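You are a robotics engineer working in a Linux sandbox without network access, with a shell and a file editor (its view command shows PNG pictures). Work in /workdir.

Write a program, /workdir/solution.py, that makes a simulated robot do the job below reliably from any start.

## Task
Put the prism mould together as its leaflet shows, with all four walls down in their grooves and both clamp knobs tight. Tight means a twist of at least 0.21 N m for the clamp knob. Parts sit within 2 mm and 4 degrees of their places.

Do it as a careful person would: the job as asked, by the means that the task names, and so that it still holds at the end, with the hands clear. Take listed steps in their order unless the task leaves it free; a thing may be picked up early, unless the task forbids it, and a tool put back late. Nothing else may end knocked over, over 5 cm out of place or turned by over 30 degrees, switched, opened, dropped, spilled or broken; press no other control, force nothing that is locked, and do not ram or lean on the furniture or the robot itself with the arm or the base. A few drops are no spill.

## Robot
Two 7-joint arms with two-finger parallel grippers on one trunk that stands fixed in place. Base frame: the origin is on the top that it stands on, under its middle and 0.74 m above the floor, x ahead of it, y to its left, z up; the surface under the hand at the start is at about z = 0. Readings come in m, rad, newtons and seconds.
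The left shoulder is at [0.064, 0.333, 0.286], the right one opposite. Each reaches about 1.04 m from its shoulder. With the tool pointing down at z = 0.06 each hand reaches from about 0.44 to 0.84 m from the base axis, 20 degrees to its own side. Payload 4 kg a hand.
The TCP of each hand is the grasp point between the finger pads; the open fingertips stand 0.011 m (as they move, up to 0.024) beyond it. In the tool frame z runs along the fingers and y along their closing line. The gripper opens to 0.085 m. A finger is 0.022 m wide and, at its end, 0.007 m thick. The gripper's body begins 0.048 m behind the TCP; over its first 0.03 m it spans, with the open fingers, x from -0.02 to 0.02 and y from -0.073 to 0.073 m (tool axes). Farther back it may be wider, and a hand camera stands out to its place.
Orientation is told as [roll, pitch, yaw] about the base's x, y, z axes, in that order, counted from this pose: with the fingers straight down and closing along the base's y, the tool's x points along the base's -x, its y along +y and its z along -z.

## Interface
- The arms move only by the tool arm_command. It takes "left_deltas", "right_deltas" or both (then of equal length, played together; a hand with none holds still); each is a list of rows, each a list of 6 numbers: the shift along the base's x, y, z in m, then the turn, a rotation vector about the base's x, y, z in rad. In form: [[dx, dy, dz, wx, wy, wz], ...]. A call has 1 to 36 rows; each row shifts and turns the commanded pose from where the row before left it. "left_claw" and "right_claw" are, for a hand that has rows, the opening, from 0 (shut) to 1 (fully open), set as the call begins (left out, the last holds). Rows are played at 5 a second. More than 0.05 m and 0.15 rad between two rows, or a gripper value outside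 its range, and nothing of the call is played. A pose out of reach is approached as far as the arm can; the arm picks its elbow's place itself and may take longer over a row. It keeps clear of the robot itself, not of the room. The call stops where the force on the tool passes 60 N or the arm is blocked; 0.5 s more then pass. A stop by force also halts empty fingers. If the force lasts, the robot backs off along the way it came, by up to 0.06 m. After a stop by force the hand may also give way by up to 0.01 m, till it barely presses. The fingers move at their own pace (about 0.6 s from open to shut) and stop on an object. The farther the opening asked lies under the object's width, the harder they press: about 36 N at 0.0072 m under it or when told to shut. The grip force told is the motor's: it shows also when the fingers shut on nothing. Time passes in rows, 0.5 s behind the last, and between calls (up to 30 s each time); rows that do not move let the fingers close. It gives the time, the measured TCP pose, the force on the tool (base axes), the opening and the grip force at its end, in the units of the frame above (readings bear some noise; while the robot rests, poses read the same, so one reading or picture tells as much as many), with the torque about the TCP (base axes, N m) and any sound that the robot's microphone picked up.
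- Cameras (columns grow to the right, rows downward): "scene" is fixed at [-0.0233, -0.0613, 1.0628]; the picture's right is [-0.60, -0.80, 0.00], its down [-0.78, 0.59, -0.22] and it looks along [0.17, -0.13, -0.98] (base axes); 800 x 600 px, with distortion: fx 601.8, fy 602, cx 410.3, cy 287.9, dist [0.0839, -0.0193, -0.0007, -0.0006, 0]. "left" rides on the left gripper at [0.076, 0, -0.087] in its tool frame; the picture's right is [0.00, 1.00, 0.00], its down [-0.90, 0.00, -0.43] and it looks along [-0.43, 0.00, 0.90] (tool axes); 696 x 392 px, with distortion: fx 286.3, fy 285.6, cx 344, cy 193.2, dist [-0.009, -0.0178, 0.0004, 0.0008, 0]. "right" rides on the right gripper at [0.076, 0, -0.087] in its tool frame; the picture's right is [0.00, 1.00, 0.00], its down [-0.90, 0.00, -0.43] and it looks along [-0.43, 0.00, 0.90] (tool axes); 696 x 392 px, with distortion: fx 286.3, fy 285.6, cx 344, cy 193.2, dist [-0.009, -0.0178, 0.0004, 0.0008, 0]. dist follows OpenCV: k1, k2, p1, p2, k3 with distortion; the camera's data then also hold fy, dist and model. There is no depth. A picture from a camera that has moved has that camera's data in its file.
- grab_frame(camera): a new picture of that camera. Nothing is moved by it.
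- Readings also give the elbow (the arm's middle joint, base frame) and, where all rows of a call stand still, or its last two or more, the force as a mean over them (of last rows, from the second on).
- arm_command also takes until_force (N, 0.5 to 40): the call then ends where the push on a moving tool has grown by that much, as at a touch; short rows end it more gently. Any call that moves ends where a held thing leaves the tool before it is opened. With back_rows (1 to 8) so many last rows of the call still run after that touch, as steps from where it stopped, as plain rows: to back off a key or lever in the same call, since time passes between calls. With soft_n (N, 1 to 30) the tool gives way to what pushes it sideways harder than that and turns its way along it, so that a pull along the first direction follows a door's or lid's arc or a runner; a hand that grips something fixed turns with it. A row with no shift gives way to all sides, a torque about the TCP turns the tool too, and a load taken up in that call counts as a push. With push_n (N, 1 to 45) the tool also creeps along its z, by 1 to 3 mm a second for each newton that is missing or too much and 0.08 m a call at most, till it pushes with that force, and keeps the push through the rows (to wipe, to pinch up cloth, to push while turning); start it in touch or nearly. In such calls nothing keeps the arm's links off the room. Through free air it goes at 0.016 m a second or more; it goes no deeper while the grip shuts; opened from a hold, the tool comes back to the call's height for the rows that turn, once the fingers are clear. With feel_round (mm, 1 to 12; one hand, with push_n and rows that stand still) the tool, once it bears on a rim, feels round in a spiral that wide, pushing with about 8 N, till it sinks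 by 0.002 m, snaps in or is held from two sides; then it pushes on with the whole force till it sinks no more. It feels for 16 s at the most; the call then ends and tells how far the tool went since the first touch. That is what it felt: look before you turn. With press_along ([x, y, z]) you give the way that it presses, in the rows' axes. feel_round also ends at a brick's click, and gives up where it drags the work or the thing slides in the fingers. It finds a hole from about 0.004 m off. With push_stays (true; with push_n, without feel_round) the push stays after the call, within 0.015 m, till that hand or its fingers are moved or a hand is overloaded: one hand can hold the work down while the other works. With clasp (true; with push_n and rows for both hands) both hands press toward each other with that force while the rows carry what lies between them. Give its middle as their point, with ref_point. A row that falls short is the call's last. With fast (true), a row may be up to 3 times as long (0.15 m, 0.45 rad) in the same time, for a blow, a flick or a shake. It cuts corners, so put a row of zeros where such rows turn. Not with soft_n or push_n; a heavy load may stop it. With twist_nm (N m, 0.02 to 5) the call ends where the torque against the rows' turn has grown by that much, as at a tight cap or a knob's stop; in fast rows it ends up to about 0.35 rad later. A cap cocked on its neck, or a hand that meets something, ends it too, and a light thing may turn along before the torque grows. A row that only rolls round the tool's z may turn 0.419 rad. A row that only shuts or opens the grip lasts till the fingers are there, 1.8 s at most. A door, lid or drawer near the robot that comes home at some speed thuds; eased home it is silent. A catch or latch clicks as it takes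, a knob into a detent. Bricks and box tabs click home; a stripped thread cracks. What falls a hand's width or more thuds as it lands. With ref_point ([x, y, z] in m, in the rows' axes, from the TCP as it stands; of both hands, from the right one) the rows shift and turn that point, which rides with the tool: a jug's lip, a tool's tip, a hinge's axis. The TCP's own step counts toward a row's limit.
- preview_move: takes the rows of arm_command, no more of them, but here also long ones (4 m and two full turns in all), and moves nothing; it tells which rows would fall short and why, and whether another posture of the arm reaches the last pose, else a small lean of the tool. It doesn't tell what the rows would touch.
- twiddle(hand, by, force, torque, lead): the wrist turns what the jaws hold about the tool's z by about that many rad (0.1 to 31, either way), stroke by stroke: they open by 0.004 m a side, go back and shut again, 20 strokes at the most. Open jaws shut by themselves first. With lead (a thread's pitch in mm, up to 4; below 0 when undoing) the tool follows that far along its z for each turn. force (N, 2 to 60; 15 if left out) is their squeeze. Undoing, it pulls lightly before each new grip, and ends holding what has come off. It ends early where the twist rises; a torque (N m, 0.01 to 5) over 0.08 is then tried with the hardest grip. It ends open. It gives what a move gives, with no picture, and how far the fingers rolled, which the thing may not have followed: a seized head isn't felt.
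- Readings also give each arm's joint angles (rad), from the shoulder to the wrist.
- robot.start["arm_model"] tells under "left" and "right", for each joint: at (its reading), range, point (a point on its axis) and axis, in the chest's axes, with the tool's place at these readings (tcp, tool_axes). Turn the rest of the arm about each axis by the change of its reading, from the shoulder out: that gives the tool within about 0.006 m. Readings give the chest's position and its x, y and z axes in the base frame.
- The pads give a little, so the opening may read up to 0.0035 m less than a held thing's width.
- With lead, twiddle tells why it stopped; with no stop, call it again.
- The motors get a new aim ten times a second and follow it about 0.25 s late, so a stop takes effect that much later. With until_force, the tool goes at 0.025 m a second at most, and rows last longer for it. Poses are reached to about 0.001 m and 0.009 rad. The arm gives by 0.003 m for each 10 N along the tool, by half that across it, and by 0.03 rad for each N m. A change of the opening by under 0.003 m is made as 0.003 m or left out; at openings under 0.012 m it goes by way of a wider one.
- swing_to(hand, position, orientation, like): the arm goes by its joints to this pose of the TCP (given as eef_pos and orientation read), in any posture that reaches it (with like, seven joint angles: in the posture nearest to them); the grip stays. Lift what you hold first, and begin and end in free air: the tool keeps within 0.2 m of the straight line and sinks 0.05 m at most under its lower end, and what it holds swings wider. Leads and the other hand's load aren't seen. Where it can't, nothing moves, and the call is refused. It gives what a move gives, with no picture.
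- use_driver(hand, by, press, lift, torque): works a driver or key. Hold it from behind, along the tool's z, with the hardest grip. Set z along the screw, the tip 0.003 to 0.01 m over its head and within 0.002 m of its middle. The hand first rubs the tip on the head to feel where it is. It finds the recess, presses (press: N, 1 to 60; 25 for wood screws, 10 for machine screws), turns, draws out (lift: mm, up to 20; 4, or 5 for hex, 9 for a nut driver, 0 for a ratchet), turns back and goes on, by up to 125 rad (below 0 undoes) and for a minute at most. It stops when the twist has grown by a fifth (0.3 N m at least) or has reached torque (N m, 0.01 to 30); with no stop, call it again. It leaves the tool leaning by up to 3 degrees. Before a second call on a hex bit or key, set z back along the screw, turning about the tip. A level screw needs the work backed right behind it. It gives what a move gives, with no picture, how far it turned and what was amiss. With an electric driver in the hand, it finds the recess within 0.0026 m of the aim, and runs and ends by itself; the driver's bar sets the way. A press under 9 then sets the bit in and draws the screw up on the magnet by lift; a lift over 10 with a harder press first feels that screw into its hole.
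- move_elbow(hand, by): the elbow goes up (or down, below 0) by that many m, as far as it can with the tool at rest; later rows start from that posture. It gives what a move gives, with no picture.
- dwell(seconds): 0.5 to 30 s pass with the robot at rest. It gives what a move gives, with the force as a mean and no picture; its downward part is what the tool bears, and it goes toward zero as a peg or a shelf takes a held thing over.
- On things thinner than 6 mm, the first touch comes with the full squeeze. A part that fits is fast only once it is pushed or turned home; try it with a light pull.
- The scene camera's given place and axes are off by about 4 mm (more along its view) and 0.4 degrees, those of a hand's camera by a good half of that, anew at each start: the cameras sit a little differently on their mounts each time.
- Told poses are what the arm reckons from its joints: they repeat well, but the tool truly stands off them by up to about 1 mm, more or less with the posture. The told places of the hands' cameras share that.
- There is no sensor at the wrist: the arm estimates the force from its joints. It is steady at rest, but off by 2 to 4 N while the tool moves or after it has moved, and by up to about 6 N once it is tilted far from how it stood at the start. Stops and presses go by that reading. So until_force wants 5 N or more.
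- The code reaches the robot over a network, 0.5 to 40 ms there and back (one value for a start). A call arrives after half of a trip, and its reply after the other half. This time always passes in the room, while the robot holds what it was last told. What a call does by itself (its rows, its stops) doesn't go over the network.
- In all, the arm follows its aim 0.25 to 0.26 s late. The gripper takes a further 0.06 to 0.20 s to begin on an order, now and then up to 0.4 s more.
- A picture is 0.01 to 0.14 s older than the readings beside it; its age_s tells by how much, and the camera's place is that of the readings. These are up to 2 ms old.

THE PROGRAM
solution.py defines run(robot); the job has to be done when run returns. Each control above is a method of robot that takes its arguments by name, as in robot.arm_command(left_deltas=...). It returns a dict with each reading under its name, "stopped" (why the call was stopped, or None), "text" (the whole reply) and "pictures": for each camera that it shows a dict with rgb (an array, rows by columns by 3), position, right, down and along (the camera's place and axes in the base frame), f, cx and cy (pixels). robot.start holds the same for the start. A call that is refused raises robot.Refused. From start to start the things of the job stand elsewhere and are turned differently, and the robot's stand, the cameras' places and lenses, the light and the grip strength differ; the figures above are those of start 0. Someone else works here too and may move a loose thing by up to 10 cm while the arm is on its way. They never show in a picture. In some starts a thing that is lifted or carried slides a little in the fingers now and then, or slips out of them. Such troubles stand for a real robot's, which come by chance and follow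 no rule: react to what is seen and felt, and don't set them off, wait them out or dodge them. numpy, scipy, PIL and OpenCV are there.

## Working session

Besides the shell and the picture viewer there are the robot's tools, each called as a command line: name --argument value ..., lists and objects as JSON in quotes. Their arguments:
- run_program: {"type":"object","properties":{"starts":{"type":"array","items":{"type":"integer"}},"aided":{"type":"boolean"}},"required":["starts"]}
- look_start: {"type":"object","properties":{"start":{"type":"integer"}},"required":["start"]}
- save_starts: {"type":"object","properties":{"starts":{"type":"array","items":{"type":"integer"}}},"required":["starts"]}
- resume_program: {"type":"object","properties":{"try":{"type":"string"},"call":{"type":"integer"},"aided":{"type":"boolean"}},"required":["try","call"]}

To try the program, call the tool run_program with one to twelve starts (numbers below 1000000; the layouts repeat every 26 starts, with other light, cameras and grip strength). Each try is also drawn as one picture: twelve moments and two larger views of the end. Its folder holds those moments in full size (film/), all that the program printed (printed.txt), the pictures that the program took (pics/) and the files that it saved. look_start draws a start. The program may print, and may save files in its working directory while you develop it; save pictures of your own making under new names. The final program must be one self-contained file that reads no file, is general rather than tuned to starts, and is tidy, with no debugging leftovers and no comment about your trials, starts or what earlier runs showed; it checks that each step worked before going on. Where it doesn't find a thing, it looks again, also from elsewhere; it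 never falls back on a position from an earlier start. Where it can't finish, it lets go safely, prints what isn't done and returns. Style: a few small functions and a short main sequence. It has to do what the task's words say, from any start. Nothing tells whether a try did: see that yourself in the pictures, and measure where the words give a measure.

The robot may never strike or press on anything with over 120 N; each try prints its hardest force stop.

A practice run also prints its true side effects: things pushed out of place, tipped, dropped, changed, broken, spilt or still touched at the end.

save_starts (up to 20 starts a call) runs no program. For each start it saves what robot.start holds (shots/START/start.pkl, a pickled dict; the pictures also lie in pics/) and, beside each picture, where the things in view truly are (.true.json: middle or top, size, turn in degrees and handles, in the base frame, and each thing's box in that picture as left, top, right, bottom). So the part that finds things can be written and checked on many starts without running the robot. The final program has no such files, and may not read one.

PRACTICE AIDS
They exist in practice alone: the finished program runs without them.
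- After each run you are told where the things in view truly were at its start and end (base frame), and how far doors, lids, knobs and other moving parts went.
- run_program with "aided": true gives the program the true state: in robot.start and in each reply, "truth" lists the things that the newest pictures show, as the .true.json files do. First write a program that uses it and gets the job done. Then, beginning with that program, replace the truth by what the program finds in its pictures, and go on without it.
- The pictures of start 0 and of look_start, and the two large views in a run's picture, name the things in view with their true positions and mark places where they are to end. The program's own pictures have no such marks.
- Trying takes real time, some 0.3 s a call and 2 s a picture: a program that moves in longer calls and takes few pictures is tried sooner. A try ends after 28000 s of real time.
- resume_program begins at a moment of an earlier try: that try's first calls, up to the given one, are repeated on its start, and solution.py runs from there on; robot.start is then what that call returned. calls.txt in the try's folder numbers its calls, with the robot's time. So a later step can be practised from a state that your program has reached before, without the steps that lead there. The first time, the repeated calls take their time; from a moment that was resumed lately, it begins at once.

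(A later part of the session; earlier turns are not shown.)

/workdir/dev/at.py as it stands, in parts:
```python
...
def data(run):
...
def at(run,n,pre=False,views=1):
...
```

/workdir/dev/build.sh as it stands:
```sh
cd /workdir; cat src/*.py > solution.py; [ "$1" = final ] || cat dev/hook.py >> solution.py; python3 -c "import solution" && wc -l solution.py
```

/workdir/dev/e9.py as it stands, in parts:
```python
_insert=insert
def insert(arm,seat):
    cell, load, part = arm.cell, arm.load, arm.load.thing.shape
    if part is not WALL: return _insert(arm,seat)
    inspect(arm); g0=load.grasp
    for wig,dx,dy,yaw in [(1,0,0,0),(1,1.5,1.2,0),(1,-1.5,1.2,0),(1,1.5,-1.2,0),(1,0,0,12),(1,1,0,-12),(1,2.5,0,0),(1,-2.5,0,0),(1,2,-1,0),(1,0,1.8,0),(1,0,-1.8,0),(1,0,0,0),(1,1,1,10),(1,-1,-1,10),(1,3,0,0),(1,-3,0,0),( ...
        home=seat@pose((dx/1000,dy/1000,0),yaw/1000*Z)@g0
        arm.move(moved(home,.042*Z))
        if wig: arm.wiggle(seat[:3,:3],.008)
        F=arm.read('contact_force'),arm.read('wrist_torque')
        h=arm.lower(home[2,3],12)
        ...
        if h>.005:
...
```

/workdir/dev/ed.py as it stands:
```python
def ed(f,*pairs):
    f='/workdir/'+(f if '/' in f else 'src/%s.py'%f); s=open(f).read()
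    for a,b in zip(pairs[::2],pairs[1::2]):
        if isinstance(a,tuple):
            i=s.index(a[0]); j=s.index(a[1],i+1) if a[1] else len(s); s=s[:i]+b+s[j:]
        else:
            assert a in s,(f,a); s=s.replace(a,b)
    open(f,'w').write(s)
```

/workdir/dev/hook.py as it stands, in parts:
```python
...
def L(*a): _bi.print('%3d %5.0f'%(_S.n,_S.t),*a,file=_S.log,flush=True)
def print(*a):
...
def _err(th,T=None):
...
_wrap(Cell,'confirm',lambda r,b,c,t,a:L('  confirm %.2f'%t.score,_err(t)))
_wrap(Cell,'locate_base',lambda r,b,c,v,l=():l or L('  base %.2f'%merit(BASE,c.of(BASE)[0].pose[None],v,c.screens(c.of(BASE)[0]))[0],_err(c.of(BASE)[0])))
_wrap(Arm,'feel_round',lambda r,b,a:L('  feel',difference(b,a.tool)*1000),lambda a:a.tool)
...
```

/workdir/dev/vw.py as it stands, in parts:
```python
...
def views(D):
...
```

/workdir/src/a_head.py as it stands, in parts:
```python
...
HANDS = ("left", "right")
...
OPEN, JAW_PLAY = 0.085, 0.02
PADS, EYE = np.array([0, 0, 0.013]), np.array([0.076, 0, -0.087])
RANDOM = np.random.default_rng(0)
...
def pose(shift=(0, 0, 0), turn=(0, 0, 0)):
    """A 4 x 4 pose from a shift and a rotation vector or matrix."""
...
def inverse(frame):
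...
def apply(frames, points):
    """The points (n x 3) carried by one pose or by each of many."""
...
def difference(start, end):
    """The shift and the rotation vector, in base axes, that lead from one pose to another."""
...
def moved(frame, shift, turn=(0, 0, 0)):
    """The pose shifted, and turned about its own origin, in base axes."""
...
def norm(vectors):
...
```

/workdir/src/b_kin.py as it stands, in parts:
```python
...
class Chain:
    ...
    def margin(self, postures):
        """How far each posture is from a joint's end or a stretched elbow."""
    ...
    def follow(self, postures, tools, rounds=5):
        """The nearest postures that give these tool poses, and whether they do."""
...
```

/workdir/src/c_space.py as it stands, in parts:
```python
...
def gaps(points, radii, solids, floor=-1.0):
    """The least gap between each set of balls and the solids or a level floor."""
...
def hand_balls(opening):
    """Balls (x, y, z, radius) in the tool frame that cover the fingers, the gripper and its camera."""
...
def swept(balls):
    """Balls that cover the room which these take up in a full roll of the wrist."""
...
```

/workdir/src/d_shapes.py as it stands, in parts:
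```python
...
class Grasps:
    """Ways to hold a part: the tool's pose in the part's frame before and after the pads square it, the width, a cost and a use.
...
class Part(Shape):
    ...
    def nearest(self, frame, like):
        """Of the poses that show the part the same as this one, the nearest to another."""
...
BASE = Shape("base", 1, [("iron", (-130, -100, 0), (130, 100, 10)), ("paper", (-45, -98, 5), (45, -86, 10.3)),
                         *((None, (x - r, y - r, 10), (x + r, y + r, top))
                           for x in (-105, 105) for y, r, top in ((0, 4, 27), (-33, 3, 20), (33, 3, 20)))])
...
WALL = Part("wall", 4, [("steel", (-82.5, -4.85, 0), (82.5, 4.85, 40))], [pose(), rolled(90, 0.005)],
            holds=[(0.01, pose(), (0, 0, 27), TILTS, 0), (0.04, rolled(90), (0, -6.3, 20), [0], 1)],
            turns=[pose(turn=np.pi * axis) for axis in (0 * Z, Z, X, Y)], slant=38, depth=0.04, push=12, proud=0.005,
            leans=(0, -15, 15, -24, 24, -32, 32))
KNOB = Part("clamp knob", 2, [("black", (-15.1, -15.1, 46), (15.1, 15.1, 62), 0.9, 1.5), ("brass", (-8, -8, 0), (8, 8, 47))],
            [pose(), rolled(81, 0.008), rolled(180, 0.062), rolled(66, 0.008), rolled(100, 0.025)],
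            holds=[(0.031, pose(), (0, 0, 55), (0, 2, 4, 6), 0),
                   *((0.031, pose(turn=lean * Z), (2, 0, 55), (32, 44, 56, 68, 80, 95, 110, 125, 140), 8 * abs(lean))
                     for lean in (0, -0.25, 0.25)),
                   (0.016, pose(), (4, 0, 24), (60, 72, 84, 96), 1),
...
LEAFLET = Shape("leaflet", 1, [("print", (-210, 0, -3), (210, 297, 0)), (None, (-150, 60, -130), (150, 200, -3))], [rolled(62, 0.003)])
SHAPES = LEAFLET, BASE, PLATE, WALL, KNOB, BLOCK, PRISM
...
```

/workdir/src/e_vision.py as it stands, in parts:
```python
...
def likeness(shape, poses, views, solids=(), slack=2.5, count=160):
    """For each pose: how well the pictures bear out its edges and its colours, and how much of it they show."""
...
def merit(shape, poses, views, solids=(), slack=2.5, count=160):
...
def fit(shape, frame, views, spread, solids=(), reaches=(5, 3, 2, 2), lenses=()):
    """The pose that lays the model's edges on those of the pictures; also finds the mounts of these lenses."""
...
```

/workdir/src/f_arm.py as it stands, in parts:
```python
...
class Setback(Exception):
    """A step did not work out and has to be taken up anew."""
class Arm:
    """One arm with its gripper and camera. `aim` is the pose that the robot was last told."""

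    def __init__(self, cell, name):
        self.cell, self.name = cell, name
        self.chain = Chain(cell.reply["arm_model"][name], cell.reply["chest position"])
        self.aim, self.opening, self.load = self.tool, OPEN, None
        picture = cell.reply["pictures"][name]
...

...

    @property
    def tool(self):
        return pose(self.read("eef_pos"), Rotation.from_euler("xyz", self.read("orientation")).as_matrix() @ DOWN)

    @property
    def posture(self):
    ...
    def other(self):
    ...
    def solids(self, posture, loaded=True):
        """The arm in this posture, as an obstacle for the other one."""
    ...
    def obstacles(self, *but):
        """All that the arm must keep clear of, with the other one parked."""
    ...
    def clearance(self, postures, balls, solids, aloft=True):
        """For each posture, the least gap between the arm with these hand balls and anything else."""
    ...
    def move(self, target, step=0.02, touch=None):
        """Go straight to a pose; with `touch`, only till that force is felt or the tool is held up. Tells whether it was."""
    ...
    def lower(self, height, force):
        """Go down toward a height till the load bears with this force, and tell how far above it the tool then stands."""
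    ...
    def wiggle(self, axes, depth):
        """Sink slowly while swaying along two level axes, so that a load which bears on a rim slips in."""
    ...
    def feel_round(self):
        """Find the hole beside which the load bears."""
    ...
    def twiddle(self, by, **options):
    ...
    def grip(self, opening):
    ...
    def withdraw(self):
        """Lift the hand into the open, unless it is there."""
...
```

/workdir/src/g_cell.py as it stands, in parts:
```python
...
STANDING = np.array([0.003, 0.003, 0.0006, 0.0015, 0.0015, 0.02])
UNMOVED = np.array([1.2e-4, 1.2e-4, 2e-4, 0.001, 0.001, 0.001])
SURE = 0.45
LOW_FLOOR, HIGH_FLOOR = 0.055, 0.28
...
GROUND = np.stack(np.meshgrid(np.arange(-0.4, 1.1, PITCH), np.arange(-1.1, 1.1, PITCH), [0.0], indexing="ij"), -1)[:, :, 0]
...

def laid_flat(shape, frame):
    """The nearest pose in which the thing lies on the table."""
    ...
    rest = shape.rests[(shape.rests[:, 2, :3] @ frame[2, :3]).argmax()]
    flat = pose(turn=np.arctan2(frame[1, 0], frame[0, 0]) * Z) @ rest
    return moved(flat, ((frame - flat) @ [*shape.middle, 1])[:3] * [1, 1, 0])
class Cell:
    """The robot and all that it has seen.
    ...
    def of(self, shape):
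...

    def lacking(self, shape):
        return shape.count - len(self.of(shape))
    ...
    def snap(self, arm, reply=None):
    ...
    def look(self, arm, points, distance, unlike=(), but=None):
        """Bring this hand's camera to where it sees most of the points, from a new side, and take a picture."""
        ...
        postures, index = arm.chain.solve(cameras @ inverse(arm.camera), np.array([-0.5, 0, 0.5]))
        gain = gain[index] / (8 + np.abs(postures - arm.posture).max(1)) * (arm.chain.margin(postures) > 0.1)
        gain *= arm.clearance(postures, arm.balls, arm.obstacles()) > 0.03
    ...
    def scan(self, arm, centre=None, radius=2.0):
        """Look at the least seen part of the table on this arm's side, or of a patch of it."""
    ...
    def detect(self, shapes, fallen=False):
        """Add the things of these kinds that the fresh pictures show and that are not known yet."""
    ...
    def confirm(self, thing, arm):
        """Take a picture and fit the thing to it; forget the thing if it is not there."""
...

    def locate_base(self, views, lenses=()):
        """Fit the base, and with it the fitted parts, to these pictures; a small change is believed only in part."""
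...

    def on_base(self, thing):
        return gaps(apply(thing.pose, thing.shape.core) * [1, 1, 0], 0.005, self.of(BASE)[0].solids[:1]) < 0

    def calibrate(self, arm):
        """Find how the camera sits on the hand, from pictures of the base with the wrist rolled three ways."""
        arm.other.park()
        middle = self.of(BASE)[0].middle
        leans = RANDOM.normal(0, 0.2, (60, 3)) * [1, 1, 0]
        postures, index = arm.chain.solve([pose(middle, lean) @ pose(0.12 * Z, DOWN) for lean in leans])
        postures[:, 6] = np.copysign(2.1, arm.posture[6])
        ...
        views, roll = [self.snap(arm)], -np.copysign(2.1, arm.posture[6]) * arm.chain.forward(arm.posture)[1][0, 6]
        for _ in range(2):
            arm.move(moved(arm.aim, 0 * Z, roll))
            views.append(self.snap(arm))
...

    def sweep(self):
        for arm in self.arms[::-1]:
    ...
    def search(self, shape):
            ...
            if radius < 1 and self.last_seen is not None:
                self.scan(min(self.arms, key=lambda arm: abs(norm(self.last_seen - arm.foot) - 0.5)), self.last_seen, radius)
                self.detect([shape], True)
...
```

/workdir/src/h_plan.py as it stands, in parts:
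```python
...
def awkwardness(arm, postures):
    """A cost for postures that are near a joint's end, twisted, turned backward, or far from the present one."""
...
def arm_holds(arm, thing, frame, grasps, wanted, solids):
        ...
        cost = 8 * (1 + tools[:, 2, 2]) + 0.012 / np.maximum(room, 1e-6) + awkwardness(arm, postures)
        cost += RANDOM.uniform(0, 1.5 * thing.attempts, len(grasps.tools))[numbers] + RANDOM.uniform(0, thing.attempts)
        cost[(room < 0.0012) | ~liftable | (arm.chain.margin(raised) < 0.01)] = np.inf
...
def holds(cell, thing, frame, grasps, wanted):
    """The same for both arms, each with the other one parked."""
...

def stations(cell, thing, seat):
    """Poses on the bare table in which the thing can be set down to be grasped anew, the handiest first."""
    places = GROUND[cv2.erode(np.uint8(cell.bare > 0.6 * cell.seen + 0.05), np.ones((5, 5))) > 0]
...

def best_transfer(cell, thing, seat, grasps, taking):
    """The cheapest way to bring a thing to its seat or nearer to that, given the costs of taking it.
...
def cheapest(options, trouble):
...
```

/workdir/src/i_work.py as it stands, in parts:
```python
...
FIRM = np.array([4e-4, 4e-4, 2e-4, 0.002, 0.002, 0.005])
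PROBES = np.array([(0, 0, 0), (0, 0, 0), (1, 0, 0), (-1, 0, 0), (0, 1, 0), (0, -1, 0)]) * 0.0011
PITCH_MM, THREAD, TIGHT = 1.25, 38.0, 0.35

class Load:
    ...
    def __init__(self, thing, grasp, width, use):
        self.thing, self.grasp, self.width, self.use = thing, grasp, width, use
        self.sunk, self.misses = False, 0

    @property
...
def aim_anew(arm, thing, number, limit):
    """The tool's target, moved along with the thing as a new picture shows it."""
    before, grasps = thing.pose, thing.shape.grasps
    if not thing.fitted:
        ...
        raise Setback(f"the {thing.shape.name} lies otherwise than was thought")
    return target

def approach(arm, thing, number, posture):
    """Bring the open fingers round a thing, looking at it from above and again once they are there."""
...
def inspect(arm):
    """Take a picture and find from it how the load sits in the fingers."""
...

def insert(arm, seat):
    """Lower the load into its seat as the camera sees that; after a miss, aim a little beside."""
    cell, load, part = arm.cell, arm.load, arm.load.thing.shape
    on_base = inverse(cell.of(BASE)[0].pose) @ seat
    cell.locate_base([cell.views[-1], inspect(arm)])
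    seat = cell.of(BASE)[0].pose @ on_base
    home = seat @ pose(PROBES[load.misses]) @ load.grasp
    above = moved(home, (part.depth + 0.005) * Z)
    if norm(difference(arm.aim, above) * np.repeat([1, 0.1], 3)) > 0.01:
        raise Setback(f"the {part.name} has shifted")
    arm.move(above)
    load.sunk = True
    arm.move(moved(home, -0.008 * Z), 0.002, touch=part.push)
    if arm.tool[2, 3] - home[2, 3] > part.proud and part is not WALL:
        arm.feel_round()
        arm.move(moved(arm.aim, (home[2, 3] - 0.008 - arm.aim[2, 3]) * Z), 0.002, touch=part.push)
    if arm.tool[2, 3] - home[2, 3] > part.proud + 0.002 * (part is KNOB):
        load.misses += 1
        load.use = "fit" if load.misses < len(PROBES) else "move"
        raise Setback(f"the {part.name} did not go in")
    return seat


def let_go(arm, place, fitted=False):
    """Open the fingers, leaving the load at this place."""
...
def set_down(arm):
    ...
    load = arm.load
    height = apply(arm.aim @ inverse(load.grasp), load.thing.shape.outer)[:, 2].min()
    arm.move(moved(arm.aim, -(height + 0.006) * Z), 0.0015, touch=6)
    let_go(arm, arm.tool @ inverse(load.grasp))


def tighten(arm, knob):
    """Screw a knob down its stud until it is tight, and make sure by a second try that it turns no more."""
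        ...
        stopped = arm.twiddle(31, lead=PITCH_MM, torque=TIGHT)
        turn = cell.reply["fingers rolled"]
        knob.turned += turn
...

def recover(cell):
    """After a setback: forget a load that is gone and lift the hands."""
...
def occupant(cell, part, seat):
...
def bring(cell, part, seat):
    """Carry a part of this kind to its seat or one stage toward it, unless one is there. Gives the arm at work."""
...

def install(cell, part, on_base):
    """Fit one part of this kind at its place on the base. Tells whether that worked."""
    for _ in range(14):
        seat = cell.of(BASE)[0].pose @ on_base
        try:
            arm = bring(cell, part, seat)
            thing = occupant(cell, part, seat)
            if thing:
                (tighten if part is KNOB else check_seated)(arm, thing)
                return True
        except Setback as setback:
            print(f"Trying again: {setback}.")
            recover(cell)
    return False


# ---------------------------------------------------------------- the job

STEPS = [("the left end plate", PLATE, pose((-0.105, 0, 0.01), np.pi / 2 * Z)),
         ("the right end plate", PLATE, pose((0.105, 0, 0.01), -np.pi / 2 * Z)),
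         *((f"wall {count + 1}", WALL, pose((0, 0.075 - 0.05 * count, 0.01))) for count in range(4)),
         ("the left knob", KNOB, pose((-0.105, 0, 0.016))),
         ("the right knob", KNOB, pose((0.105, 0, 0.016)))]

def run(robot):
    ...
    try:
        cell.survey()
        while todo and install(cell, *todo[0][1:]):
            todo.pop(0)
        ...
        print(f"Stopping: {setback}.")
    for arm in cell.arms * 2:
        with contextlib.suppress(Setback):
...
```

```bash
cd /workdir/dev && cat > p1.py <<'EOF'
from ed import ed
ed('f_arm', '''    """One arm with its gripper and camera. `aim` is the pose that the robot was last told."""
''','''    """One arm with its gripper and camera.

    `aim` is the pose that the robot was last told; `skew` is how far off its noted place this arm finds the base.
    """
''',
'self.aim, self.opening, self.load = self.tool, OPEN, None','self.aim, self.opening, self.load, self.skew = self.tool, OPEN, None, pose()')
ed('g_cell', '''def laid_flat(shape, frame):''','''def levelled(frame):
    return pose(frame[:3, 3] * [1, 1, 0], np.arctan2(frame[1, 0], frame[0, 0]) * Z)


def laid_flat(shape, frame):''',
'flat = pose(turn=np.arctan2(frame[1, 0], frame[0, 0]) * Z) @ rest','flat = levelled(frame) @ rest',
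'''    def lacking(self, shape):''','''    @property
    def base(self):
        return self.of(BASE)[0]

    def lacking(self, shape):''',
'gain = gain[index] / (8 + np.abs(postures - arm.posture).max(1)) * (arm.chain.margin(postures) > 0.1)',
'gain = gain[index] / (7 + np.abs(postures - arm.posture).max(1) + awkwardness(arm, postures)) * (arm.chain.margin(postures) > 0.1)',
('    def locate_base','    def on_base'),'''    def locate_base(self, arm, views):
        """Where this arm now finds the base. The fitted parts move along; a small change is believed only in part."""
        thought, screens = self.base.pose @ arm.skew, self.screens(self.base)
        seen = fit(BASE, thought, views, STANDING, screens, (6, 3, 2, 2))
        if np.abs(apply(seen - thought, BASE.body)).max() < 0.003:
            seen = fit(BASE, thought, views, UNMOVED, screens)
        for thing in self.things:
            if thing.fitted or thing is self.base:
                thing.pose = levelled(seen) @ inverse(thought) @ thing.pose
        return levelled(seen)

''',
'self.of(BASE)[0].solids[:1]','self.base.solids[:1]',
'''        middle = self.of(BASE)[0].middle
''','',
'[pose(middle, lean) @','[pose(self.base.middle, lean) @',
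('''        for _ in range(2):
            self.locate_base(views, [arm.lens])''','    def sweep'),'''        seen = self.base.pose
        for reaches in (16, 12, 8, 6), (4, 3, 2, 2):
            seen = levelled(fit(BASE, seen, views, STANDING, self.screens(self.base), reaches, [arm.lens]))
        self.base.pose, arm.skew, arm.other.skew = seen, pose(), inverse(seen) @ self.base.pose

    def find_landmarks(self):
        self.detect([LEAFLET, BASE])
        if self.lacking(BASE) or self.lacking(LEAFLET):
            raise Setback("the base or the leaflet was not found")

    def survey(self):
        """Look the table over from high up, make sure of the tall leaflet, set both cameras by the base, and find the things."""
        self.sweep()
        self.find_landmarks()
        leaflet = self.of(LEAFLET)[0]
        self.look(self.nearest_arm(leaflet.middle), apply(leaflet.pose, LEAFLET.spots[:, :3] * [1.5, 1, 1]), 0.45, but=leaflet)
        self.things.remove(leaflet)
        self.find_landmarks()
        self.floor[cv2.dilate(self.table, np.ones((11, 11))) > 0] = LOW_FLOOR
        for arm in self.arms:
            self.calibrate(arm)
        self.detect(SHAPES)
        return True

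    def nearest_arm(self, place):
        """The arm that has this place in easiest reach."""
        return min(self.arms, key=lambda arm: abs(norm(place - arm.foot) - 0.5))

''',
'self.scan(min(self.arms, key=lambda arm: abs(norm(self.last_seen - arm.foot) - 0.5)), self.last_seen, radius)','self.scan(self.nearest_arm(self.last_seen), self.last_seen, radius)')
ed('h_plan','+ RANDOM.uniform(0, thing.attempts)','+ RANDOM.uniform(0, 2 * thing.attempts)')
ed('i_work', ('PROBES','PITCH_MM'),'',
'''        self.thing, self.grasp, self.width, self.use = thing, grasp, width, use
        self.sunk, self.misses = False, 0
''','''        self.thing, self.grasp, self.width, self.use, self.sunk = thing, grasp, width, use, False
''',
('    before, grasps = thing.pose, thing.shape.grasps','    return target'),'''    before, tool, hand = thing.pose, thing.shape.grasps.tools[number], thing.shape.grasps.hands[number]
    if not thing.fitted:
        arm.cell.confirm(thing, arm)
    thing.pose = thing.shape.nearest(thing.pose, before)
    target = thing.pose @ tool
    if (norm(difference(before @ tool, target) * np.repeat([1, 0.03], 3)) > limit or not arm.chain.follow(arm.posture, target, 12)[1]
            or gaps(apply(target, hand[:, :3]), hand[:, 3], arm.obstacles(thing), 0) < -0.001):
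        raise Setback(f"the {thing.shape.name} lies otherwise than was thought")
''',
('def insert','def let_go'),'''def insert(arm, seat):
    """Lower the load into its seat as the camera sees that, feeling for the way in. Gives the seat."""
    cell, load, part = arm.cell, arm.load, arm.load.thing.shape
    on_base = inverse(cell.base.pose) @ seat
    seat = cell.locate_base(arm, [cell.views[-1], inspect(arm)]) @ on_base
    home = seat @ load.grasp
    above = moved(home, (part.depth + 0.002) * Z)
    if norm(difference(arm.aim, above) * np.repeat([1, 0.1], 3)) > 0.012:
        raise Setback(f"the {part.name} has shifted")
    arm.move(above)
    load.sunk = True
    if part is WALL:
        arm.wiggle(seat[:3, :3], 0.008)
    height = arm.lower(home[2, 3], part.push)
    if height > part.proud and part is not WALL:
        arm.feel_round()
        height = arm.lower(home[2, 3], part.push) - 0.002 * (part is KNOB)
    if height > part.proud:
        load.use = "move"
        raise Setback(f"the {part.name} did not go in")
    return seat


''',
('    height = apply(arm.aim @ inverse(load.grasp)','    let_go(arm, arm.tool'),'''    arm.lower(arm.aim[2, 3] - apply(arm.aim @ inverse(load.grasp), load.thing.shape.outer)[:, 2].min(), 6)
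''',
('def install','# ---------------------------------------------------------------- the job'),'''def install(cell, part, on_base):
    """Work toward fitting a part of this kind at its place on the base. Tells whether it is now fitted."""
    seat = cell.base.pose @ on_base
    arm = bring(cell, part, seat)
    thing = occupant(cell, part, seat)
    if thing:
        (tighten if part is KNOB else check_seated)(arm, thing)
    return thing is not None


def persist(cell, step, *details):
    """Repeat a step, through any setbacks, until it is done. Tells whether it was."""
    for _ in range(16):
        try:
            if step(cell, *details):
                return True
        except Setback as setback:
            print(f"Trying again: {setback}.")
            recover(cell)
    return False


''',
('    try:\n        cell.survey()','    for arm in cell.arms * 2'),'''    if persist(cell, Cell.survey):
        while todo and persist(cell, install, *todo[0][1:]):
            todo.pop(0)
''')
ed('dev/hook.py',"lambda r,b,c,v,l=():l or L('  base %.2f'%merit(BASE,c.of(BASE)[0].pose[None],v,c.screens(c.of(BASE)[0]))[0],_err(c.of(BASE)[0])))","lambda r,b,c,a,v:L('  base %.2f'%merit(BASE,r[None],v,c.screens(c.base))[0],_err(c.base,r)))")
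EOF
python3 p1.py && sh build.sh && ./sb 022 && cat e9.py | head -60
```

```text
1585 solution.py
== 022_start104
250 clamp knob lies otherwise than was thought. |387 The mould is assembled and both knobs are tight.
== 022_start105
240 right arm was stopped: it fell short. |254 wall did not go in. |263 right arm was stopped: it fell short. |281 wall does not sit in its place. |286 wall lies otherwise than was thought. |402 there is no place for clamp knob. x10 |512 The mould is assembled and both knobs are tight.
== 022_start107
90 left arm was stopped: stopped in row 3 (left hand): held thing left tool |113 left arm did not get there: stopped (left hand): held thing left tool |160 right arm was stopped: it fell short. x11 |288 Not done: left end plate, right end plate, wall 1
== 022_start108
95 end plate is not where it was. |207 wall did not go in. x6 |324 left arm was stopped: stopped in row 4 (left hand): held thing left tool |381 clamp knob lies otherwise than was thought. |563 The mould is assembled and both knobs are tight.
== 022_start110
281 right arm was stopped: stopped in row 4 (right hand): held thing left tool |292 clamp knob lies otherwise than was thought. |427 The mould is assembled and both knobs are tight.
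== 022_start111
118 left hand met something on its way. |124 end plate is not where it was. |166 left arm was stopped: stopped in row 3 (left hand): held thing left tool |329 right arm was stopped: stopped in row 3 (right hand): held thing left tool |442 The mould is assembled and both knobs are tight.
== 022_start116
327 clamp knob lies otherwise than was thought. x13 |520 Not done: right knob.
== 022_start117
222 wall does not sit in its place. |231 wall lies otherwise than was thought. |275 right hand met something on its way. x2 |468 The mould is assembled and both knobs are tight.
== 022_start120
113 left arm was stopped: stopped in row 5 (left hand): held thing left tool |134 left arm was stopped: stopped in row 3 (left hand): held thing left tool |235 left arm was stopped: stopped in row 5 (left hand): held thing left tool |262 wall has shifted. |442 The mould is assembled and both knobs are tight.
== 022_start122
152 wall did not go in. |211 left arm was stopped: stopped in row 5 (left hand): held thing left tool |244 wall did not go in. |277 right arm was stopped: stopped in row 5 (right hand): held thing left tool |291 wall is not where it was. |438 right arm was stopped: stopped in row 3 (right hand): held thing left tool |487 clamp knob did not screw down. x12 |680 Not done: right knob.
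== 022_start126
63 Stopping: right arm did not get there: stopped (right hand): force on tool passed its lim |68 Not done: left end plate, right end plate, wall 1
== 022_start128
219 wall did not go in. x13 |503 there is no place for wall. x2 |545 wall did not go in. |556 wall has shifted. |571 wall did not go in. x5 |633 Not done: wall 4, left knob, right knob.

_insert=insert
def insert(arm,seat):
    cell, load, part = arm.cell, arm.load, arm.load.thing.shape
    if part is not WALL: return _insert(arm,seat)
    inspect(arm); g0=load.grasp
    for wig,dx,dy,yaw in [(1,0,0,0),(1,1.5,1.2,0),(1,-1.5,1.2,0),(1,1.5,-1.2,0),(1,0,0,12),(1,1,0,-12),(1,2.5,0,0),(1,-2.5,0,0),(1,2,-1,0),(1,0,1.8,0),(1,0,-1.8,0),(1,0,0,0),(1,1,1,10),(1,-1,-1,10),(1,3,0,0),(1,-3,0,0),(1,0,2.4,0),(1,0,-2.4,0)]:
        home=seat@pose((dx/1000,dy/1000,0),yaw/1000*Z)@g0
        arm.move(moved(home,.042*Z))
        if wig: arm.wiggle(seat[:3,:3],.008)
        F=arm.read('contact_force'),arm.read('wrist_torque')
        h=arm.lower(home[2,3],12)
        L('EXP',wig,dx,dy,yaw,'h %.1f'%(h*1000),*F)
        arm.move(moved(home,.07*Z))
        if h>.005:
            arm.move(moved(moved(seat,(cell.of(BASE)[0].pose-seat)[:3,3]*[1,1,0],.5*Z)@g0,.07*Z)); arm.move(moved(arm.aim,-.04*Z)); L('EXP  level %.1f'%(1000*arm.lower(home[2,3],14))); arm.move(moved(arm.aim,.05*Z))
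        load.grasp=g0; inspect(arm); L('EXP   ',difference(inverse(g0),inverse(load.grasp))*1000,[(t['centre'],t['yaw']) for t in _S.truth if 'base' in t['name']])
    raise SystemExit
```

```bash
cd /workdir/dev && cat > t32.py <<'EOF'
"seated checks"
from at import *
import os
for d in sorted(glob.glob('/workdir/runs/'+sys.argv[1])):
    run=os.path.basename(d); out=[]; prev=''
    for l in open(d+'/log.txt'):
        if 'confirm' in l and 'let go' in prev and 'knob' not in l:
            n=int(l.split()[0]); c=at(run,n,pre=True); th=c.things[-1]
            if not th.fitted: continue
            v=c.views[-1:]; sc=c.screens(th)
            T=fit(th.shape,th.pose,v,3*FIRM,sc); e,co,sh=likeness(th.shape,T[None],v,sc)
            # wrong hypotheses: the model thinks it seated but it is 40 mm higher -> test with model 40 lower / missing
            W=[merit(th.shape,fit(th.shape,th.pose@P,v,3*FIRM,sc)[None],v,sc)[0] for P in (pose(-.017*Z),pose(.02*Y),pose(-.02*Z,.24*Y))]
            out.append('%s %.2f(%s,%.1f|%.2f)'%(th.shape.name[0],merit(th.shape,T[None],v,sc)[0],l.split()[3],sh[0],max(W)))
        if 'touch' not in l: prev=l
    print(run[9:],' '.join(out))
EOF
OMP_NUM_THREADS=1 python3 t32.py '022*'
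```

```text
104 e 0.77(0.76,0.8|0.63) e 0.70(0.70,0.9|0.61) w 0.79(0.79,0.7|0.68) w 0.74(0.81,0.7|0.63) w 0.74(0.78,0.7|0.65) w 0.78(0.81,0.7|0.61)
105 e 0.62(0.62,0.7|0.58) e 0.68(0.68,0.8|0.59) w 0.76(0.74,0.7|0.62) w 0.73(0.73,0.8|0.62) w 0.71(0.72,0.8|0.61) w 0.70(0.76,0.4|0.40) w 0.74(0.76,0.7|0.63)
107 
108 e 0.70(0.69,0.7|0.59) e 0.69(0.69,0.8|0.59) w 0.76(0.76,0.7|0.67) w 0.74(0.75,0.7|0.67) w 0.77(0.78,0.7|0.65) w 0.77(0.80,0.7|0.71)
110 e 0.78(0.78,0.9|0.62) e 0.67(0.67,1.0|0.58) w 0.67(0.75,0.7|0.61) w 0.75(0.76,0.8|0.61) w 0.71(0.72,0.7|0.51) w 0.70(0.77,0.7|0.48)
111 e 0.75(0.75,0.8|0.61) e 0.73(0.72,0.8|0.59) w 0.77(0.74,0.7|0.69) w 0.74(0.74,0.7|0.68) w 0.75(0.74,0.7|0.66) w 0.73(0.76,0.7|0.63)
116 e 0.77(0.76,0.8|0.60) e 0.69(0.70,0.8|0.59) w 0.79(0.79,0.7|0.68) w 0.75(0.76,0.7|0.68) w 0.69(0.75,0.7|0.54) w 0.73(0.74,0.6|0.53)
117 e 0.65(0.65,0.7|0.59) e 0.68(0.68,0.8|0.56) w 0.69(0.76,0.7|0.56) w 0.71(0.73,0.8|0.66) w 0.78(0.78,0.7|0.65) w 0.74(0.78,0.7|0.67) w 0.73(0.74,0.7|0.65)
120 e 0.70(0.71,0.8|0.60) e 0.69(0.69,0.8|0.60) w 0.68(0.75,0.7|0.53) w 0.77(0.78,0.7|0.64) w 0.75(0.78,0.7|0.66) w 0.76(0.75,0.6|0.64)
122 e 0.67(0.67,0.7|0.56) e 0.67(0.67,0.8|0.60) w 0.78(0.76,0.6|0.68) w 0.77(0.77,0.7|0.67) w 0.78(0.77,0.6|0.67) w 0.78(0.79,0.6|0.73)
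126 
128 e 0.68(0.68,0.8|0.59) e 0.71(0.71,0.9|0.61) w 0.77(0.76,0.7|0.66) w 0.76(0.75,0.5|0.47) w 0.74(0.77,0.7|0.66)
```

```bash
cd /workdir/dev && grep -h twiddle ../runs/02[0-2]*/log.txt | sed 's/.*twiddle [-0-9.]* //; s/\[.*//' | sort | uniq -c; cat > t33.py <<'EOF'
"twiddle room"
from at import *
import os
for d in sorted(glob.glob('/workdir/runs/'+sys.argv[1])):
    run=os.path.basename(d); calls=data(run)[0]; last=-9
    for n,(nm,a,r) in enumerate(calls):
        if nm=='twiddle':
            if n-last>4 or n-last<=4 and 'room' in (r['stopped'] or '') and not bad:
                c=at(run,n-1,views=0); arm=c.arms[HANDS.index(a['hand'])]; q=arm.posture; bad='room' in (r['stopped'] or '')
                print(run[9:],n,arm.name[0],q,'m %.2f'%arm.chain.margin(q*[1,1,1,1,1,1,0]),'room %.3f'%arm.clearance(q,swept(hand_balls(.04)),c.body+arm.other.solids(arm.other.posture),False)[0],'%.1f'%r['fingers rolled'],(r['stopped'] or '')[:40])
            last=n
EOF
OMP_NUM_THREADS=1 python3 t33.py '02[12]*'
```

```text
     41 None 
      2 the arm has no room for the strokes 
     40 the twist at the wrist rose to the torque asked for 
     93 the wrist has no room to roll Traceback (most recent call last):
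  File "/workdir/dev/t33.py", line 5, in <module>
    run=os.path.basename(d); calls=data(run)[0]; last=-9
                                   ~~~~^^^^^
  File "/workdir/dev/at.py", line 15, in data
    d=glob.glob('/workdir/runs/'+run)[0]; R=_all(d+'/rec.pkl'); st=R[0]
                                            ~~~~^^^^^^^^^^^^^^
  File "/workdir/dev/at.py", line 9, in _all
    f=open(f,'rb'); o=[]
FileNotFoundError: [Errno 2] No such file or directory: '/workdir/runs/021_start23/rec.pkl'
```

```bash
cd /workdir/dev && OMP_NUM_THREADS=1 python3 t33.py '022*'; grep -h inserted ../runs/022*/log.txt | sed 's/\[/ /g' | awk '{printf "%s ",$6}'
```

```text
104 306 r [ 0.89  0.41 -0.06  2.2   0.05  0.53  0.59] m 0.33 room 0.042 17.1 
104 374 l [ 1.25  0.97 -0.02  1.    0.02  1.17  0.31] m 0.34 room 0.034 15.4 
105 374 l [ 0.44  0.39  0.01  2.24 -0.01  0.51 -1.21] m 0.29 room 0.042 17.8 
105 499 r [ 1.17  0.56 -0.04  1.89 -0.02  0.75 -0.4 ] m 0.64 room 0.042 15.5 
108 433 r [ 0.83  0.46  0.    2.09  0.    0.59 -1.61] m 0.44 room 0.042 14.8 
108 549 r [ 0.2   0.3  -0.02  2.42  0.01  0.42 -1.8 ] m 0.11 room 0.042 15.2 
110 348 r [ 0.68  0.41 -0.05  2.2   0.04  0.53  0.81] m 0.33 room 0.042 17.5 
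110 413 r [ 0.    0.29 -0.02  2.44  0.02  0.42  1.53] m 0.09 room 0.042 18.0 
111 364 r [ 0.88  0.52 -0.04  1.97  0.03  0.66  0.63] m 0.56 room 0.042 17.1 
111 428 r [ 0.38  0.32 -0.02  2.38  0.01  0.44 -1.98] m 0.15 room 0.042 15.0 
116 305 r [ 1.15  0.7  -0.04  1.59  0.04  0.85  0.37] m 0.58 room 0.042 16.4 
117 397 r [ 1.24  0.43 -0.06  2.17  0.06  0.55  1.01] m 0.36 room 0.026 17.1 
117 458 r [ 0.6   0.37 -0.02  2.28  0.01  0.49 -1.42] m 0.25 room 0.042 15.2 
120 367 l [ 0.17  0.46  0.01  2.09 -0.01  0.59 -0.94] m 0.44 room 0.042 17.5 
120 431 r [ 1.13  0.68 -0.02  1.63  0.02  0.84 -0.37] m 0.59 room 0.042 15.7 
122 393 r [ 0.69  0.3  -0.01  2.41  0.01  0.43  0.86] m 0.12 room 0.042 17.8 
122 472 r [-1.09  0.55 -1.18  2.48  0.84  0.7  -0.78] m 0.05 room 0.038 16.2 
122 474 r [ 0.4   0.32  0.76  2.53 -0.42  0.48 -2.95] m -0.00 room 0.038 0.2 the arm has no room for the strokes
-0.1 0.1 0.11 0.21 0.09 0.18 7.74 7.71 0.3 0.57 0.14 0.25 0.54 2.92 0.98 7.95 7.55 0.74 0.16 1.63 0.1 -0.01 1.43 7.89 7.47 0.7 0.48 1.76 -0.03 0.38 -0.04 8.27 7.6 0.04 0.26 -0. -0.18 -0.04 0.24 7.61 7.58 0.59 0.44 0.18 2.05 -0.08 -0.3 7.9 0. -0.65 -0.01 3.71 0.06 0.39 0.54 6.78 7.36 0.6 0.43 1.18 0.11 1.85 -0.34 7.45 7.39 0.78 0.7 3.64 -0.09 4.83 0.44 6.96 8.48 0.43 0.24 0.5 2.3 -2.22 
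```

```bash
cd /workdir/dev && for d in ../runs/0{19,20,21,22}*; do [ -f $d/log.txt ] && awk '/twiddle/{if($4!=0||1){s+=$4; t=t" "$4}; if($0~/torque asked/ && $4<0.5){printf "%.1f(%s) ", s, t; s=0; t=""}}' $d/log.txt; done | fold -w 200; grep -h twiddle ../runs/022_start104/log.txt
```

```text
37.9( 17.453 12.566 7.837 0.017) 38.1( 15.184 12.566 10.35 0.017) 37.9( 14.312 15.708 7.837 0.017) 37.7( 14.137 15.708 7.854 0.017) 37.7( 17.104 15.708 4.904 0.017) 37.8( 15.359 12.566 9.652 0.175) 37
.8( 17.802 15.708 4.276 0.017) 37.9( 15.533 12.741 9.634 0.017) 37.8( 14.835 15.708 7.208 0.017) 38.0( 15.184 12.601 10.193 0.017) 38.1( 17.453 15.708 4.957 0.017) 37.8( 17.977 13.265 6.51 0.017) 37.7
( 17.104 15.708 4.904 0.0) 37.9( 15.01 12.566 10.332 0.017) 38.0( 16.406 12.566 9.006 0.017) 37.7( 17.104 15.882 4.712 0.035) 37.9( 15.184 15.708 6.946 0.035) 38.1( 17.453 12.566 8.098 0.017) 37.9( 15
.708 12.566 9.634 0.017) 38.0( 17.802 12.566 7.61 0.017) 306   621   twiddle 17.104 None [255.6 -64.8  88.3] [0.0, 0.0, 0.167]
308   695   twiddle 15.708 None [255.3 -65.3  84.1] [-0.002, -0.002, 0.159]
310   735   twiddle 4.904 the twist at the wrist rose to the torque asked for [255.2 -64.4  83.7] [0.0, 0.007, 2.112]
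312   747   twiddle 0.017 the twist at the wrist rose to the torque asked for [255.5 -64.9  83.4] [0.0, 0.007, 2.096]
374   920   twiddle 15.359 None [ 255.7 -275.4   89.3] [0.002, -0.015, -1.231]
376   980   twiddle 12.566 None [ 255.5 -275.5   88.5] [0.0, -0.014, -1.237]
378  1044   twiddle 9.652 the twist at the wrist rose to the torque asked for [ 255.4 -275.7   86.7] [-0.007, 0.009, 1.33]
380  1056   twiddle 0.175 the twist at the wrist rose to the torque asked for [ 255.8 -274.6   86.4] [-0.005, 0.009, 1.115]
```

```bash
cd /workdir/dev && cat > p2.py <<'EOF'
from ed import ed
ed('i_work', '''        raise Setback(f"the {part.name} did not go in")
    return seat
''','''        raise Setback(f"the {part.name} did not go in")
    return moved(seat, height * Z) if part is KNOB else seat
''',
('def tighten','def recover'),'''def reach_knob(arm, knob):
    """Have the fingers of an arm that has room for the strokes round a knob on its stud. Gives that arm."""
    def cramp(one, postures):
        return 200 * np.maximum(0.08 - one.chain.margin(postures * [1, 1, 1, 1, 1, 1, 0]), 0)

    cell, grasps = arm.cell, KNOB.grasps
    if norm((arm.tool - knob.pose @ grasps.tools[0])[:3, 3]) > 0.02 or cramp(arm, arm.posture):
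        costs, postures = holds(cell, knob, knob.pose, grasps, grasps.uses == "fit")
        costs += grasps.costs + list(map(cramp, cell.arms, postures))
        side, number = cheapest([(cost, *choice) for choice, cost in np.ndenumerate(costs)], "the clamp knob is out of reach")
        arm = cell.arms[side]
        approach(arm, knob, number, postures[side, number])
    return arm


def screw_down(arm, knob):
    """Turn a knob till it is tight and a second try turns it no more. Tells whether it went all the way down."""
    for _ in range(8):
        arm.move(moved(arm.aim, (knob.pose - arm.aim @ pose(PADS))[:3, 3] * [1, 1, 0]))
        stopped = arm.twiddle(31, lead=PITCH_MM, torque=TIGHT)
        turn = arm.cell.reply.get("fingers rolled", 0)
        knob.pose, knob.turned = moved(knob.pose, -turn / (2 * np.pi) * PITCH_MM / 1000 * Z), knob.turned + turn
        tight = "torque asked for" in stopped and turn < 0.5
        if "no room" in stopped or tight and knob.turned > 0.6 * THREAD:
            return tight
        if tight:
            arm.twiddle(-knob.turned - 2, lead=-PITCH_MM)
        if tight or "hold nothing" in stopped or knob.turned > 1.5 * THREAD:
            knob.fitted, knob.turned = False, 0.0
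            break
    return False


def tighten(arm, knob):
    """Tighten a knob that sits on its stud, and take the hand off it."""
    knob.attempts += 1
    arm = reach_knob(arm, knob)
    tight = screw_down(arm, knob)
    arm.grip(KNOB.grasps.widths[0] + JAW_PLAY)
    arm.move(moved(arm.aim, 0.03 * Z))
    if not tight:
        raise Setback("the clamp knob did not screw down")


def check_seated(arm, thing):
    """Look whether a part sits in its place."""
    arm.withdraw()
    views, screens = [arm.cell.snap(arm)], arm.cell.screens(thing)
    thing.fitted = merit(thing.shape, fit(thing.shape, thing.pose, views, 3 * FIRM, screens)[None], views, screens)[0] > SURE
    if not thing.fitted:
        raise Setback(f"the {thing.shape.name} does not sit in its place")


''')
EOF
python3 p2.py && sh build.sh && ./lg 022_start105 380 440 | cut -c1-170 | head -30; ./lg 022_start128 495 520 | cut -c1-170
```

```text
1601 solution.py
380 854 twiddle 0.017 the twist at the wrist rose to the torque asked for [346.2 197.5 82.1] [-0.002, -0.007, 1.368]
381 854 take right clamp knob [35.4 102.7 12.85] grasp 19 tilt 14 [1.23 0.95 -0.77 1.71 0.77 1.1 -0.46]
391 877 confirm 0.76 clamp knob at [34.3 103.5 12.8] yaw 17.3 tilt 81.0 | err [0.3 0.5 0.8] yaw 177.0 tilt 81
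396 885 confirm 0.80 clamp knob at [34.3 103.7 12.8] yaw 17.3 tilt 81.0 | err [0.3 0.7 0.8] yaw 177.0 tilt 81
399 892 width 0.0295 20.3
402 895 inspect [-0.6 0.66 0. -0. 0.16 0.63] 0.0295 clamp knob at [34.1 103.4 100.1] yaw 107.1 tilt 81.0 | err [0.1 0.4 1.1] yaw 178.0 tilt 81
402 895 !! Trying again: there is no place for the clamp knob.
405 898 inspect [-0.07 0.02 0.03 -0.01 0.13 -0.65] 0.0295 clamp knob at [34.2 103.3 100.1] yaw 107.1 tilt 81.0 | err [0.2 0.3 1.1] yaw 178.0 tilt 81
405 898 !! Trying again: there is no place for the clamp knob.
408 902 inspect [-0.02 -0. 0.03 -0.01 0.12 -0.43] 0.0295 clamp knob at [34.2 103.3 100. ] yaw 107.1 tilt 81.0 | err [0.2 0.3 1. ] yaw 178.0 tilt 81
408 902 !! Trying again: there is no place for the clamp knob.
411 905 inspect [-0.01 -0. 0.03 -0.01 0.13 -0.39] 0.0295 clamp knob at [34.2 103.3 100. ] yaw 107.1 tilt 81.0 | err [0.2 0.3 1. ] yaw 178.0 tilt 81
411 905 !! Trying again: there is no place for the clamp knob.
414 908 inspect [-0.01 -0. 0.03 -0. 0.13 -0.19] 0.0295 clamp knob at [34.2 103.2 100. ] yaw 107.0 tilt 81.0 | err [0.2 0.2 1. ] yaw 178.0 tilt 81
414 908 !! Trying again: there is no place for the clamp knob.
417 911 inspect [-0.01 0. 0.03 -0.01 0.13 -0.34] 0.0295 clamp knob at [34.2 103.2 99.9] yaw 107.0 tilt 81.0 | err [0.2 0.2 0.9] yaw 178.0 tilt 81
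417 911 !! Trying again: there is no place for the clamp knob.
419 913 inspect [-0. -0.01 0.02 -0.01 0.12 -0.18] 0.0295 clamp knob at [34.3 103.2 99.9] yaw 107.0 tilt 81.0 | err [0.3 0.2 0.9] yaw 178.0 tilt 81
419 913 !! Trying again: there is no place for the clamp knob.
421 915 inspect [-0. 0. 0.02 -0.01 0.11 -0.18] 0.0295 clamp knob at [34.3 103.2 99.9] yaw 107.0 tilt 81.0 | err [0.3 0.2 0.9] yaw 178.0 tilt 81
421 915 !! Trying again: there is no place for the clamp knob.
423 917 inspect [-0. -0. 0.02 -0.01 0.09 -0.15] 0.0295 clamp knob at [34.3 103.2 99.9] yaw 107.0 tilt 81.0 | err [0.3 0.2 0.9] yaw 178.0 tilt 81
423 917 !! Trying again: there is no place for the clamp knob.
425 919 inspect [-0. -0. 0.01 -0.01 0.09 -0.05] 0.0295 clamp knob at [34.3 103.2 99.8] yaw 107.0 tilt 81.0 | err [0.3 0.2 0.8] yaw 178.0 tilt 81
425 919 !! Trying again: there is no place for the clamp knob.
427 921 inspect [-0.01 -0. 0. -0.01 0.06 0.08] 0.0295 clamp knob at [34.3 103.2 99.8] yaw 107.0 tilt 81.0 | err [0.3 0.2 0.8] yaw 178.0 tilt 81
432 929 inspect [-0.01 0. 0.01 -0.02 0.07 -0.43] 0.0295 clamp knob at [450.9 275. 100.4] yaw -39.0 tilt 80.9 | err [-0.1 -0. 0.4] yaw 31.0 tilt 81
436 938 touch [0.33 0.79 5.91 1. -2.56 -0.2 ] [-0.1 -0.8 -0.5]
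436 938 let go [500.39 240.8 7.64] [0. 0. 0. 0. 0. -0.]
437 939 take left clamp knob [476.7 260.21 12.45] grasp 14 tilt 13 [0.02 0.61 -0. 2.21 -0.78 0.2 -1.72]
496 874 inspect [-0.71 -0.04 0.06 -0.09 -17.1 -0.22] 0.01 wall at [182.2 -271.3 79.4] yaw 89.9 tilt 1.5 | err [-0.8 3.7 7.4] yaw 90.0 tilt 1
496 874 base 0.01 base at [256.9 -271.2 5.1] yaw -90.2 tilt 0.0 | err [1.9 -1.2 -8.9] yaw -90.0 tilt 0
498 878 touch [-0.28 0.66 43.26 -2.86 0.81 0.88] [0. 4. -1.6]
498 878 !! Trying again: the wall did not go in.
503 886 inspect [-23.58 0.16 7.45 1.13 -249.59 -2.54] 0.01 wall at [167.4 -264.6 193.8] yaw 90.1 tilt 14.4 | err [-0.6 -14.6 21.8] yaw 90.0 tilt 15
503 886 !! Trying again: there is no place for the wall.
506 889 inspect [0.02 0.14 -0. 0.09 0.14 0.31] 0.01 wall at [167.5 -264.5 193.8] yaw 90.1 tilt 14.3 | err [-0.5 -14.5 21.8] yaw 90.0 tilt 15
506 889 !! Trying again: there is no place for the wall.
509 892 inspect [1.27 -0.07 10.92 2.27 -77.33 2.06] 0.01 wall at [167.4 -268.6 183.8] yaw 90.0 tilt 18.8 | err [-0.6 -18.6 11.8] yaw 90.0 tilt 15
512 897 inspect [11.83 0. 0.04 -1.36 55.78 1.23] 0.01 wall at [244.4 89.1 103.2] yaw 67.7 tilt 3.1 | err [-4.6 -10.9 1.2] yaw 68.0 tilt 4
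515 904 touch [-0.25 -0.15 8.44 -3.25 2.24 -1.34] [0. 2. 0.6]
515 904 let go [239.67 79.73 2.42] [0. 0. 0. -0. -0. 0.]
516 905 take left wall [239.72 79.79 22.42] grasp 161 tilt 25 [1.24 0.7 0. 2.02 0.39 0.8 0.39]
```

```bash
cd /workdir/dev && cat > p3.py <<'EOF'
from ed import ed
ed('h_plan', ('def stations','def best_transfer'),'''def stations(cell, thing, seat, arms):
    """Poses on the bare table in which the thing can be set down to be grasped anew, the handiest for these arms first."""
    places = GROUND[cv2.erode(np.uint8(cell.bare > 0.6 * cell.seen + 0.05), np.ones((5, 5))) > 0]
    room = gaps(places[:, None], 0, cell.solids(thing)) - thing.shape.body[1, 0]
    unhandy = sum(10 * (norm(places - arm.foot) - 0.52) ** 2 for arm in arms) + 4 * np.maximum(0.15 - places[:, 0], 0)
    cost = norm(places - thing.middle) + norm(places - seat[:3, 3]) + unhandy + 4 * np.maximum(0.1 - room, 0)
    cost[room < 0.04] = np.inf
    for count in range(12):
        place = places[cost.argmin()]
        cost[norm(places - place) < 0.09] += 0.7
        rest = thing.shape.rests[int(count % 3 == 2 and thing.shape.rounded)]
        yield pose(place + 0.001 * thing.attempts * Z, RANDOM.uniform(0, 2 * np.pi) * Z) @ rest


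''',
'stations(cell, thing, seat):\n            putting','stations(cell, thing, seat, [cell.arms[costs.min(1).argmin()] for costs in (taking, fitting)]):\n            putting')
EOF
python3 p3.py && sh build.sh && cat > t34.py <<'EOF'
from at import *
for run,n in ('022_start105',402),('022_start128',503),('022_start128',506):
    c=at(run,n); arm=next(a for a in c.arms if a.load); load=arm.load; part=load.thing.shape
    seat=c.base.pose@(STEPS[-1][2] if part is KNOB else STEPS[5][2])
    held = Grasps([(load.grasp, load.grasp, load.width, 0, 'move')], 0.002); taking = np.array([[0 if one is arm else np.inf] for one in c.arms])
    for k in range(1,6):
        load.thing.attempts=k; r=best_transfer(c,load.thing,seat,held,taking); print(run,k,'%.0f'%r[0],r[2][:3,3])
EOF
export OMP_NUM_THREADS=1; python3 t34.py; (python3 t16.py 0 > o0.txt 2>&1 & python3 t16.py 1 > o1.txt 2>&1; wait); cat o0.txt o1.txt | sort -k2 -n | cut -c1-200
```

```text
1602 solution.py
022_start105 1 71 [0.26 0.34 0.01]
022_start105 2 72 [0.48 0.18 0.01]
022_start105 3 76 [0.48 0.18 0.01]
022_start105 4 75 [0.48 0.18 0.01]
022_start105 5 80 [0.48 0.18 0.01]
022_start128 1 inf [ 0.18 -0.27  0.01]
022_start128 2 inf [ 0.18 -0.27  0.01]
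022_start128 3 27 [0.34 0.12 0.  ]
022_start128 4 32 [0.34 0.12 0.  ]
022_start128 5 30 [0.34 0.12 0.01]
022_start128 1 inf [ 0.18 -0.27  0.01]
022_start128 2 inf [ 0.18 -0.27  0.01]
022_start128 3 29 [0.26 0.06 0.  ]
022_start128 4 32 [0.24 0.16 0.  ]
022_start128 5 38 [0.26 0.06 0.01]
0 0 13 pR12>12 pL0>0(c1)~2 wL12>12 wL12>12 wR12>12 wL12>12 kR25>s56 kL0>0 kR49>s32 kL0>0
1 1 19 pL12>12 pL12>12 wL12>12 wL12>12 wL12>12 wR25>25(c1)~2 kR38>s44(c2) kL0>0 kR16>s14 kL37>s44~2 kL0>0
28 2 14 pR12>12 pL12>12 wL12>12 wR12>12 wL12>12 wL12>12 kR37>s44 kR0>0 kR25>s56 kR0>0
29 3 13 pL12>12 pR12>12 wL12>12 wL12>12 wL12>12 wR12>12 kL23>s44(c2) kL0>0 kL21>s60(c4) kR0>0
30 4 15 pR12>12 pR0>0(c1) wL12>12 wL12>12 wL12>12 wL12>12 kR49>s32 kL0>0 kL47>s32~2 kL0>0
31 5 13 pR12>12 pL12>12 wL12>12 wR12>12 wR12>12 wL12>12 kR37>s44 kR0>0 kR37>s44 kR0>0
32 6 12 pR12>12 pL0>0(c1)~2 wR12>12 wL12>12 wL12>12 wL12>12 kR37>s44(c2)~2 kL0>0 kR41>s60(c4) kL0>0
7 7 11 pR12>12 pL12>12 wL12>12 wL12>12 wL12>12 wR12>12 kR49>s32~2 kR0>0 kR20>s68 kL0>0
34 8 11 pR12>12 pL12>12 wL12>12 wL12>12 wR12>12 wR12>12 kR37>s44 kR0>0 kR49>s32 kR0>0
35 9 12 pR12>12 pR12>12 wR12>12 wL12>12 wL12>12 wL12>12~2 kR25>s56 kL0>0 kR26>s56 kL0>0
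36 10 11 pR12>12 pL12>12 wL12>12 wR12>12 wR12>12 wR12>12 kR37>s44 kR0>0 kR56>s44~2 kR0>0
37 11 13 pR12>12 pL12>12 wL12>12 wR12>12 wL12>12 wL12>12 kL37>s44~2 kR0>0 kR37>s44 kR0>0
38 12 12 pR12>12 pR12>12 wL12>12 wL12>12 wR12>12~2 wL25>25(c1) kR49>s32 kR0>0 kL44>s56~2 kL0>0
13 13 28 pR12>12 pR12>12 wR12>12~2 wL12>12~2 wL12>12 wR50>s50(c3)~2 wR12>12 kR40>s60(c4)~2 kR0>0 kR19>s68(c2) kL0>0
40 14 11 pL12>12 pR12>12 wL12>12 wL12>12 wR12>12 wL25>25(c4) kR26>s56 kR0>0 kL19>s68(c2)~2 kR0>0
41 15 13 pR12>12 pL12>12 wL12>12 wL12>12 wL12>12 wR12>12 kL37>s44~2 kL0>0 kR49>s32(c2) kL0>0
42 16 7 pR12>12 pL12>12 wL12>12 wL12>12 wL12>12 wL25>25(c1) kR37>s44 kL0>0 FAIL knob[]
43 17 12 pL12>12 pR12>12 wR12>12 wL12>12 wR12>12 wL25>25(c1) kR26>s56 kR0>0 kL37>s44(c2)~2 kL0>0
44 18 19 pR12>12 pR12>12 wL12>12 wL12>12 wL12>12 wL19>12(c12) kR25>s56 kL0>0 kR37>s44(c2) kL2>2(c1)
45 19 13 pR12>12 pR12>12 wL12>12 wR12>12 wR12>12 wR12>12 kR37>s44(c2) kR0>0 kL26>s56(c2)~2 kR0>0
46 20 13 pR12>12 pR12>12 wR12>12 wL12>12 wL12>12 wL12>12 kR37>s44 kL0>0 kR37>s44(c2) kL0>0
47 21 14 pR12>12 pR12>s12 pR12>12 wL12>12 wL12>12 wL12>12 wL12>12 kL37>s44 kL0>0 kR49>s32 kL0>0
48 22 14 pR12>12 pL12>12~2 wR12>12 wL12>12 wL12>12 wR27>12(c12) kL37>s44 kL0>0 kL26>s56 kL0>0
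49 23 12 pR12>12 pR12>12 wR12>12 wL12>12 wR12>12 wL25>25(c1) kR13>s68 kL0>0 kR41>s60(c4) kL0>0
51 25 15 pR12>12 pR12>12 wL12>12 wL12>12 wR12>12~2 wL12>12 kL26>s56~2 kL0>0 kL9>s1~2 kL25>s56 kL0>0
```

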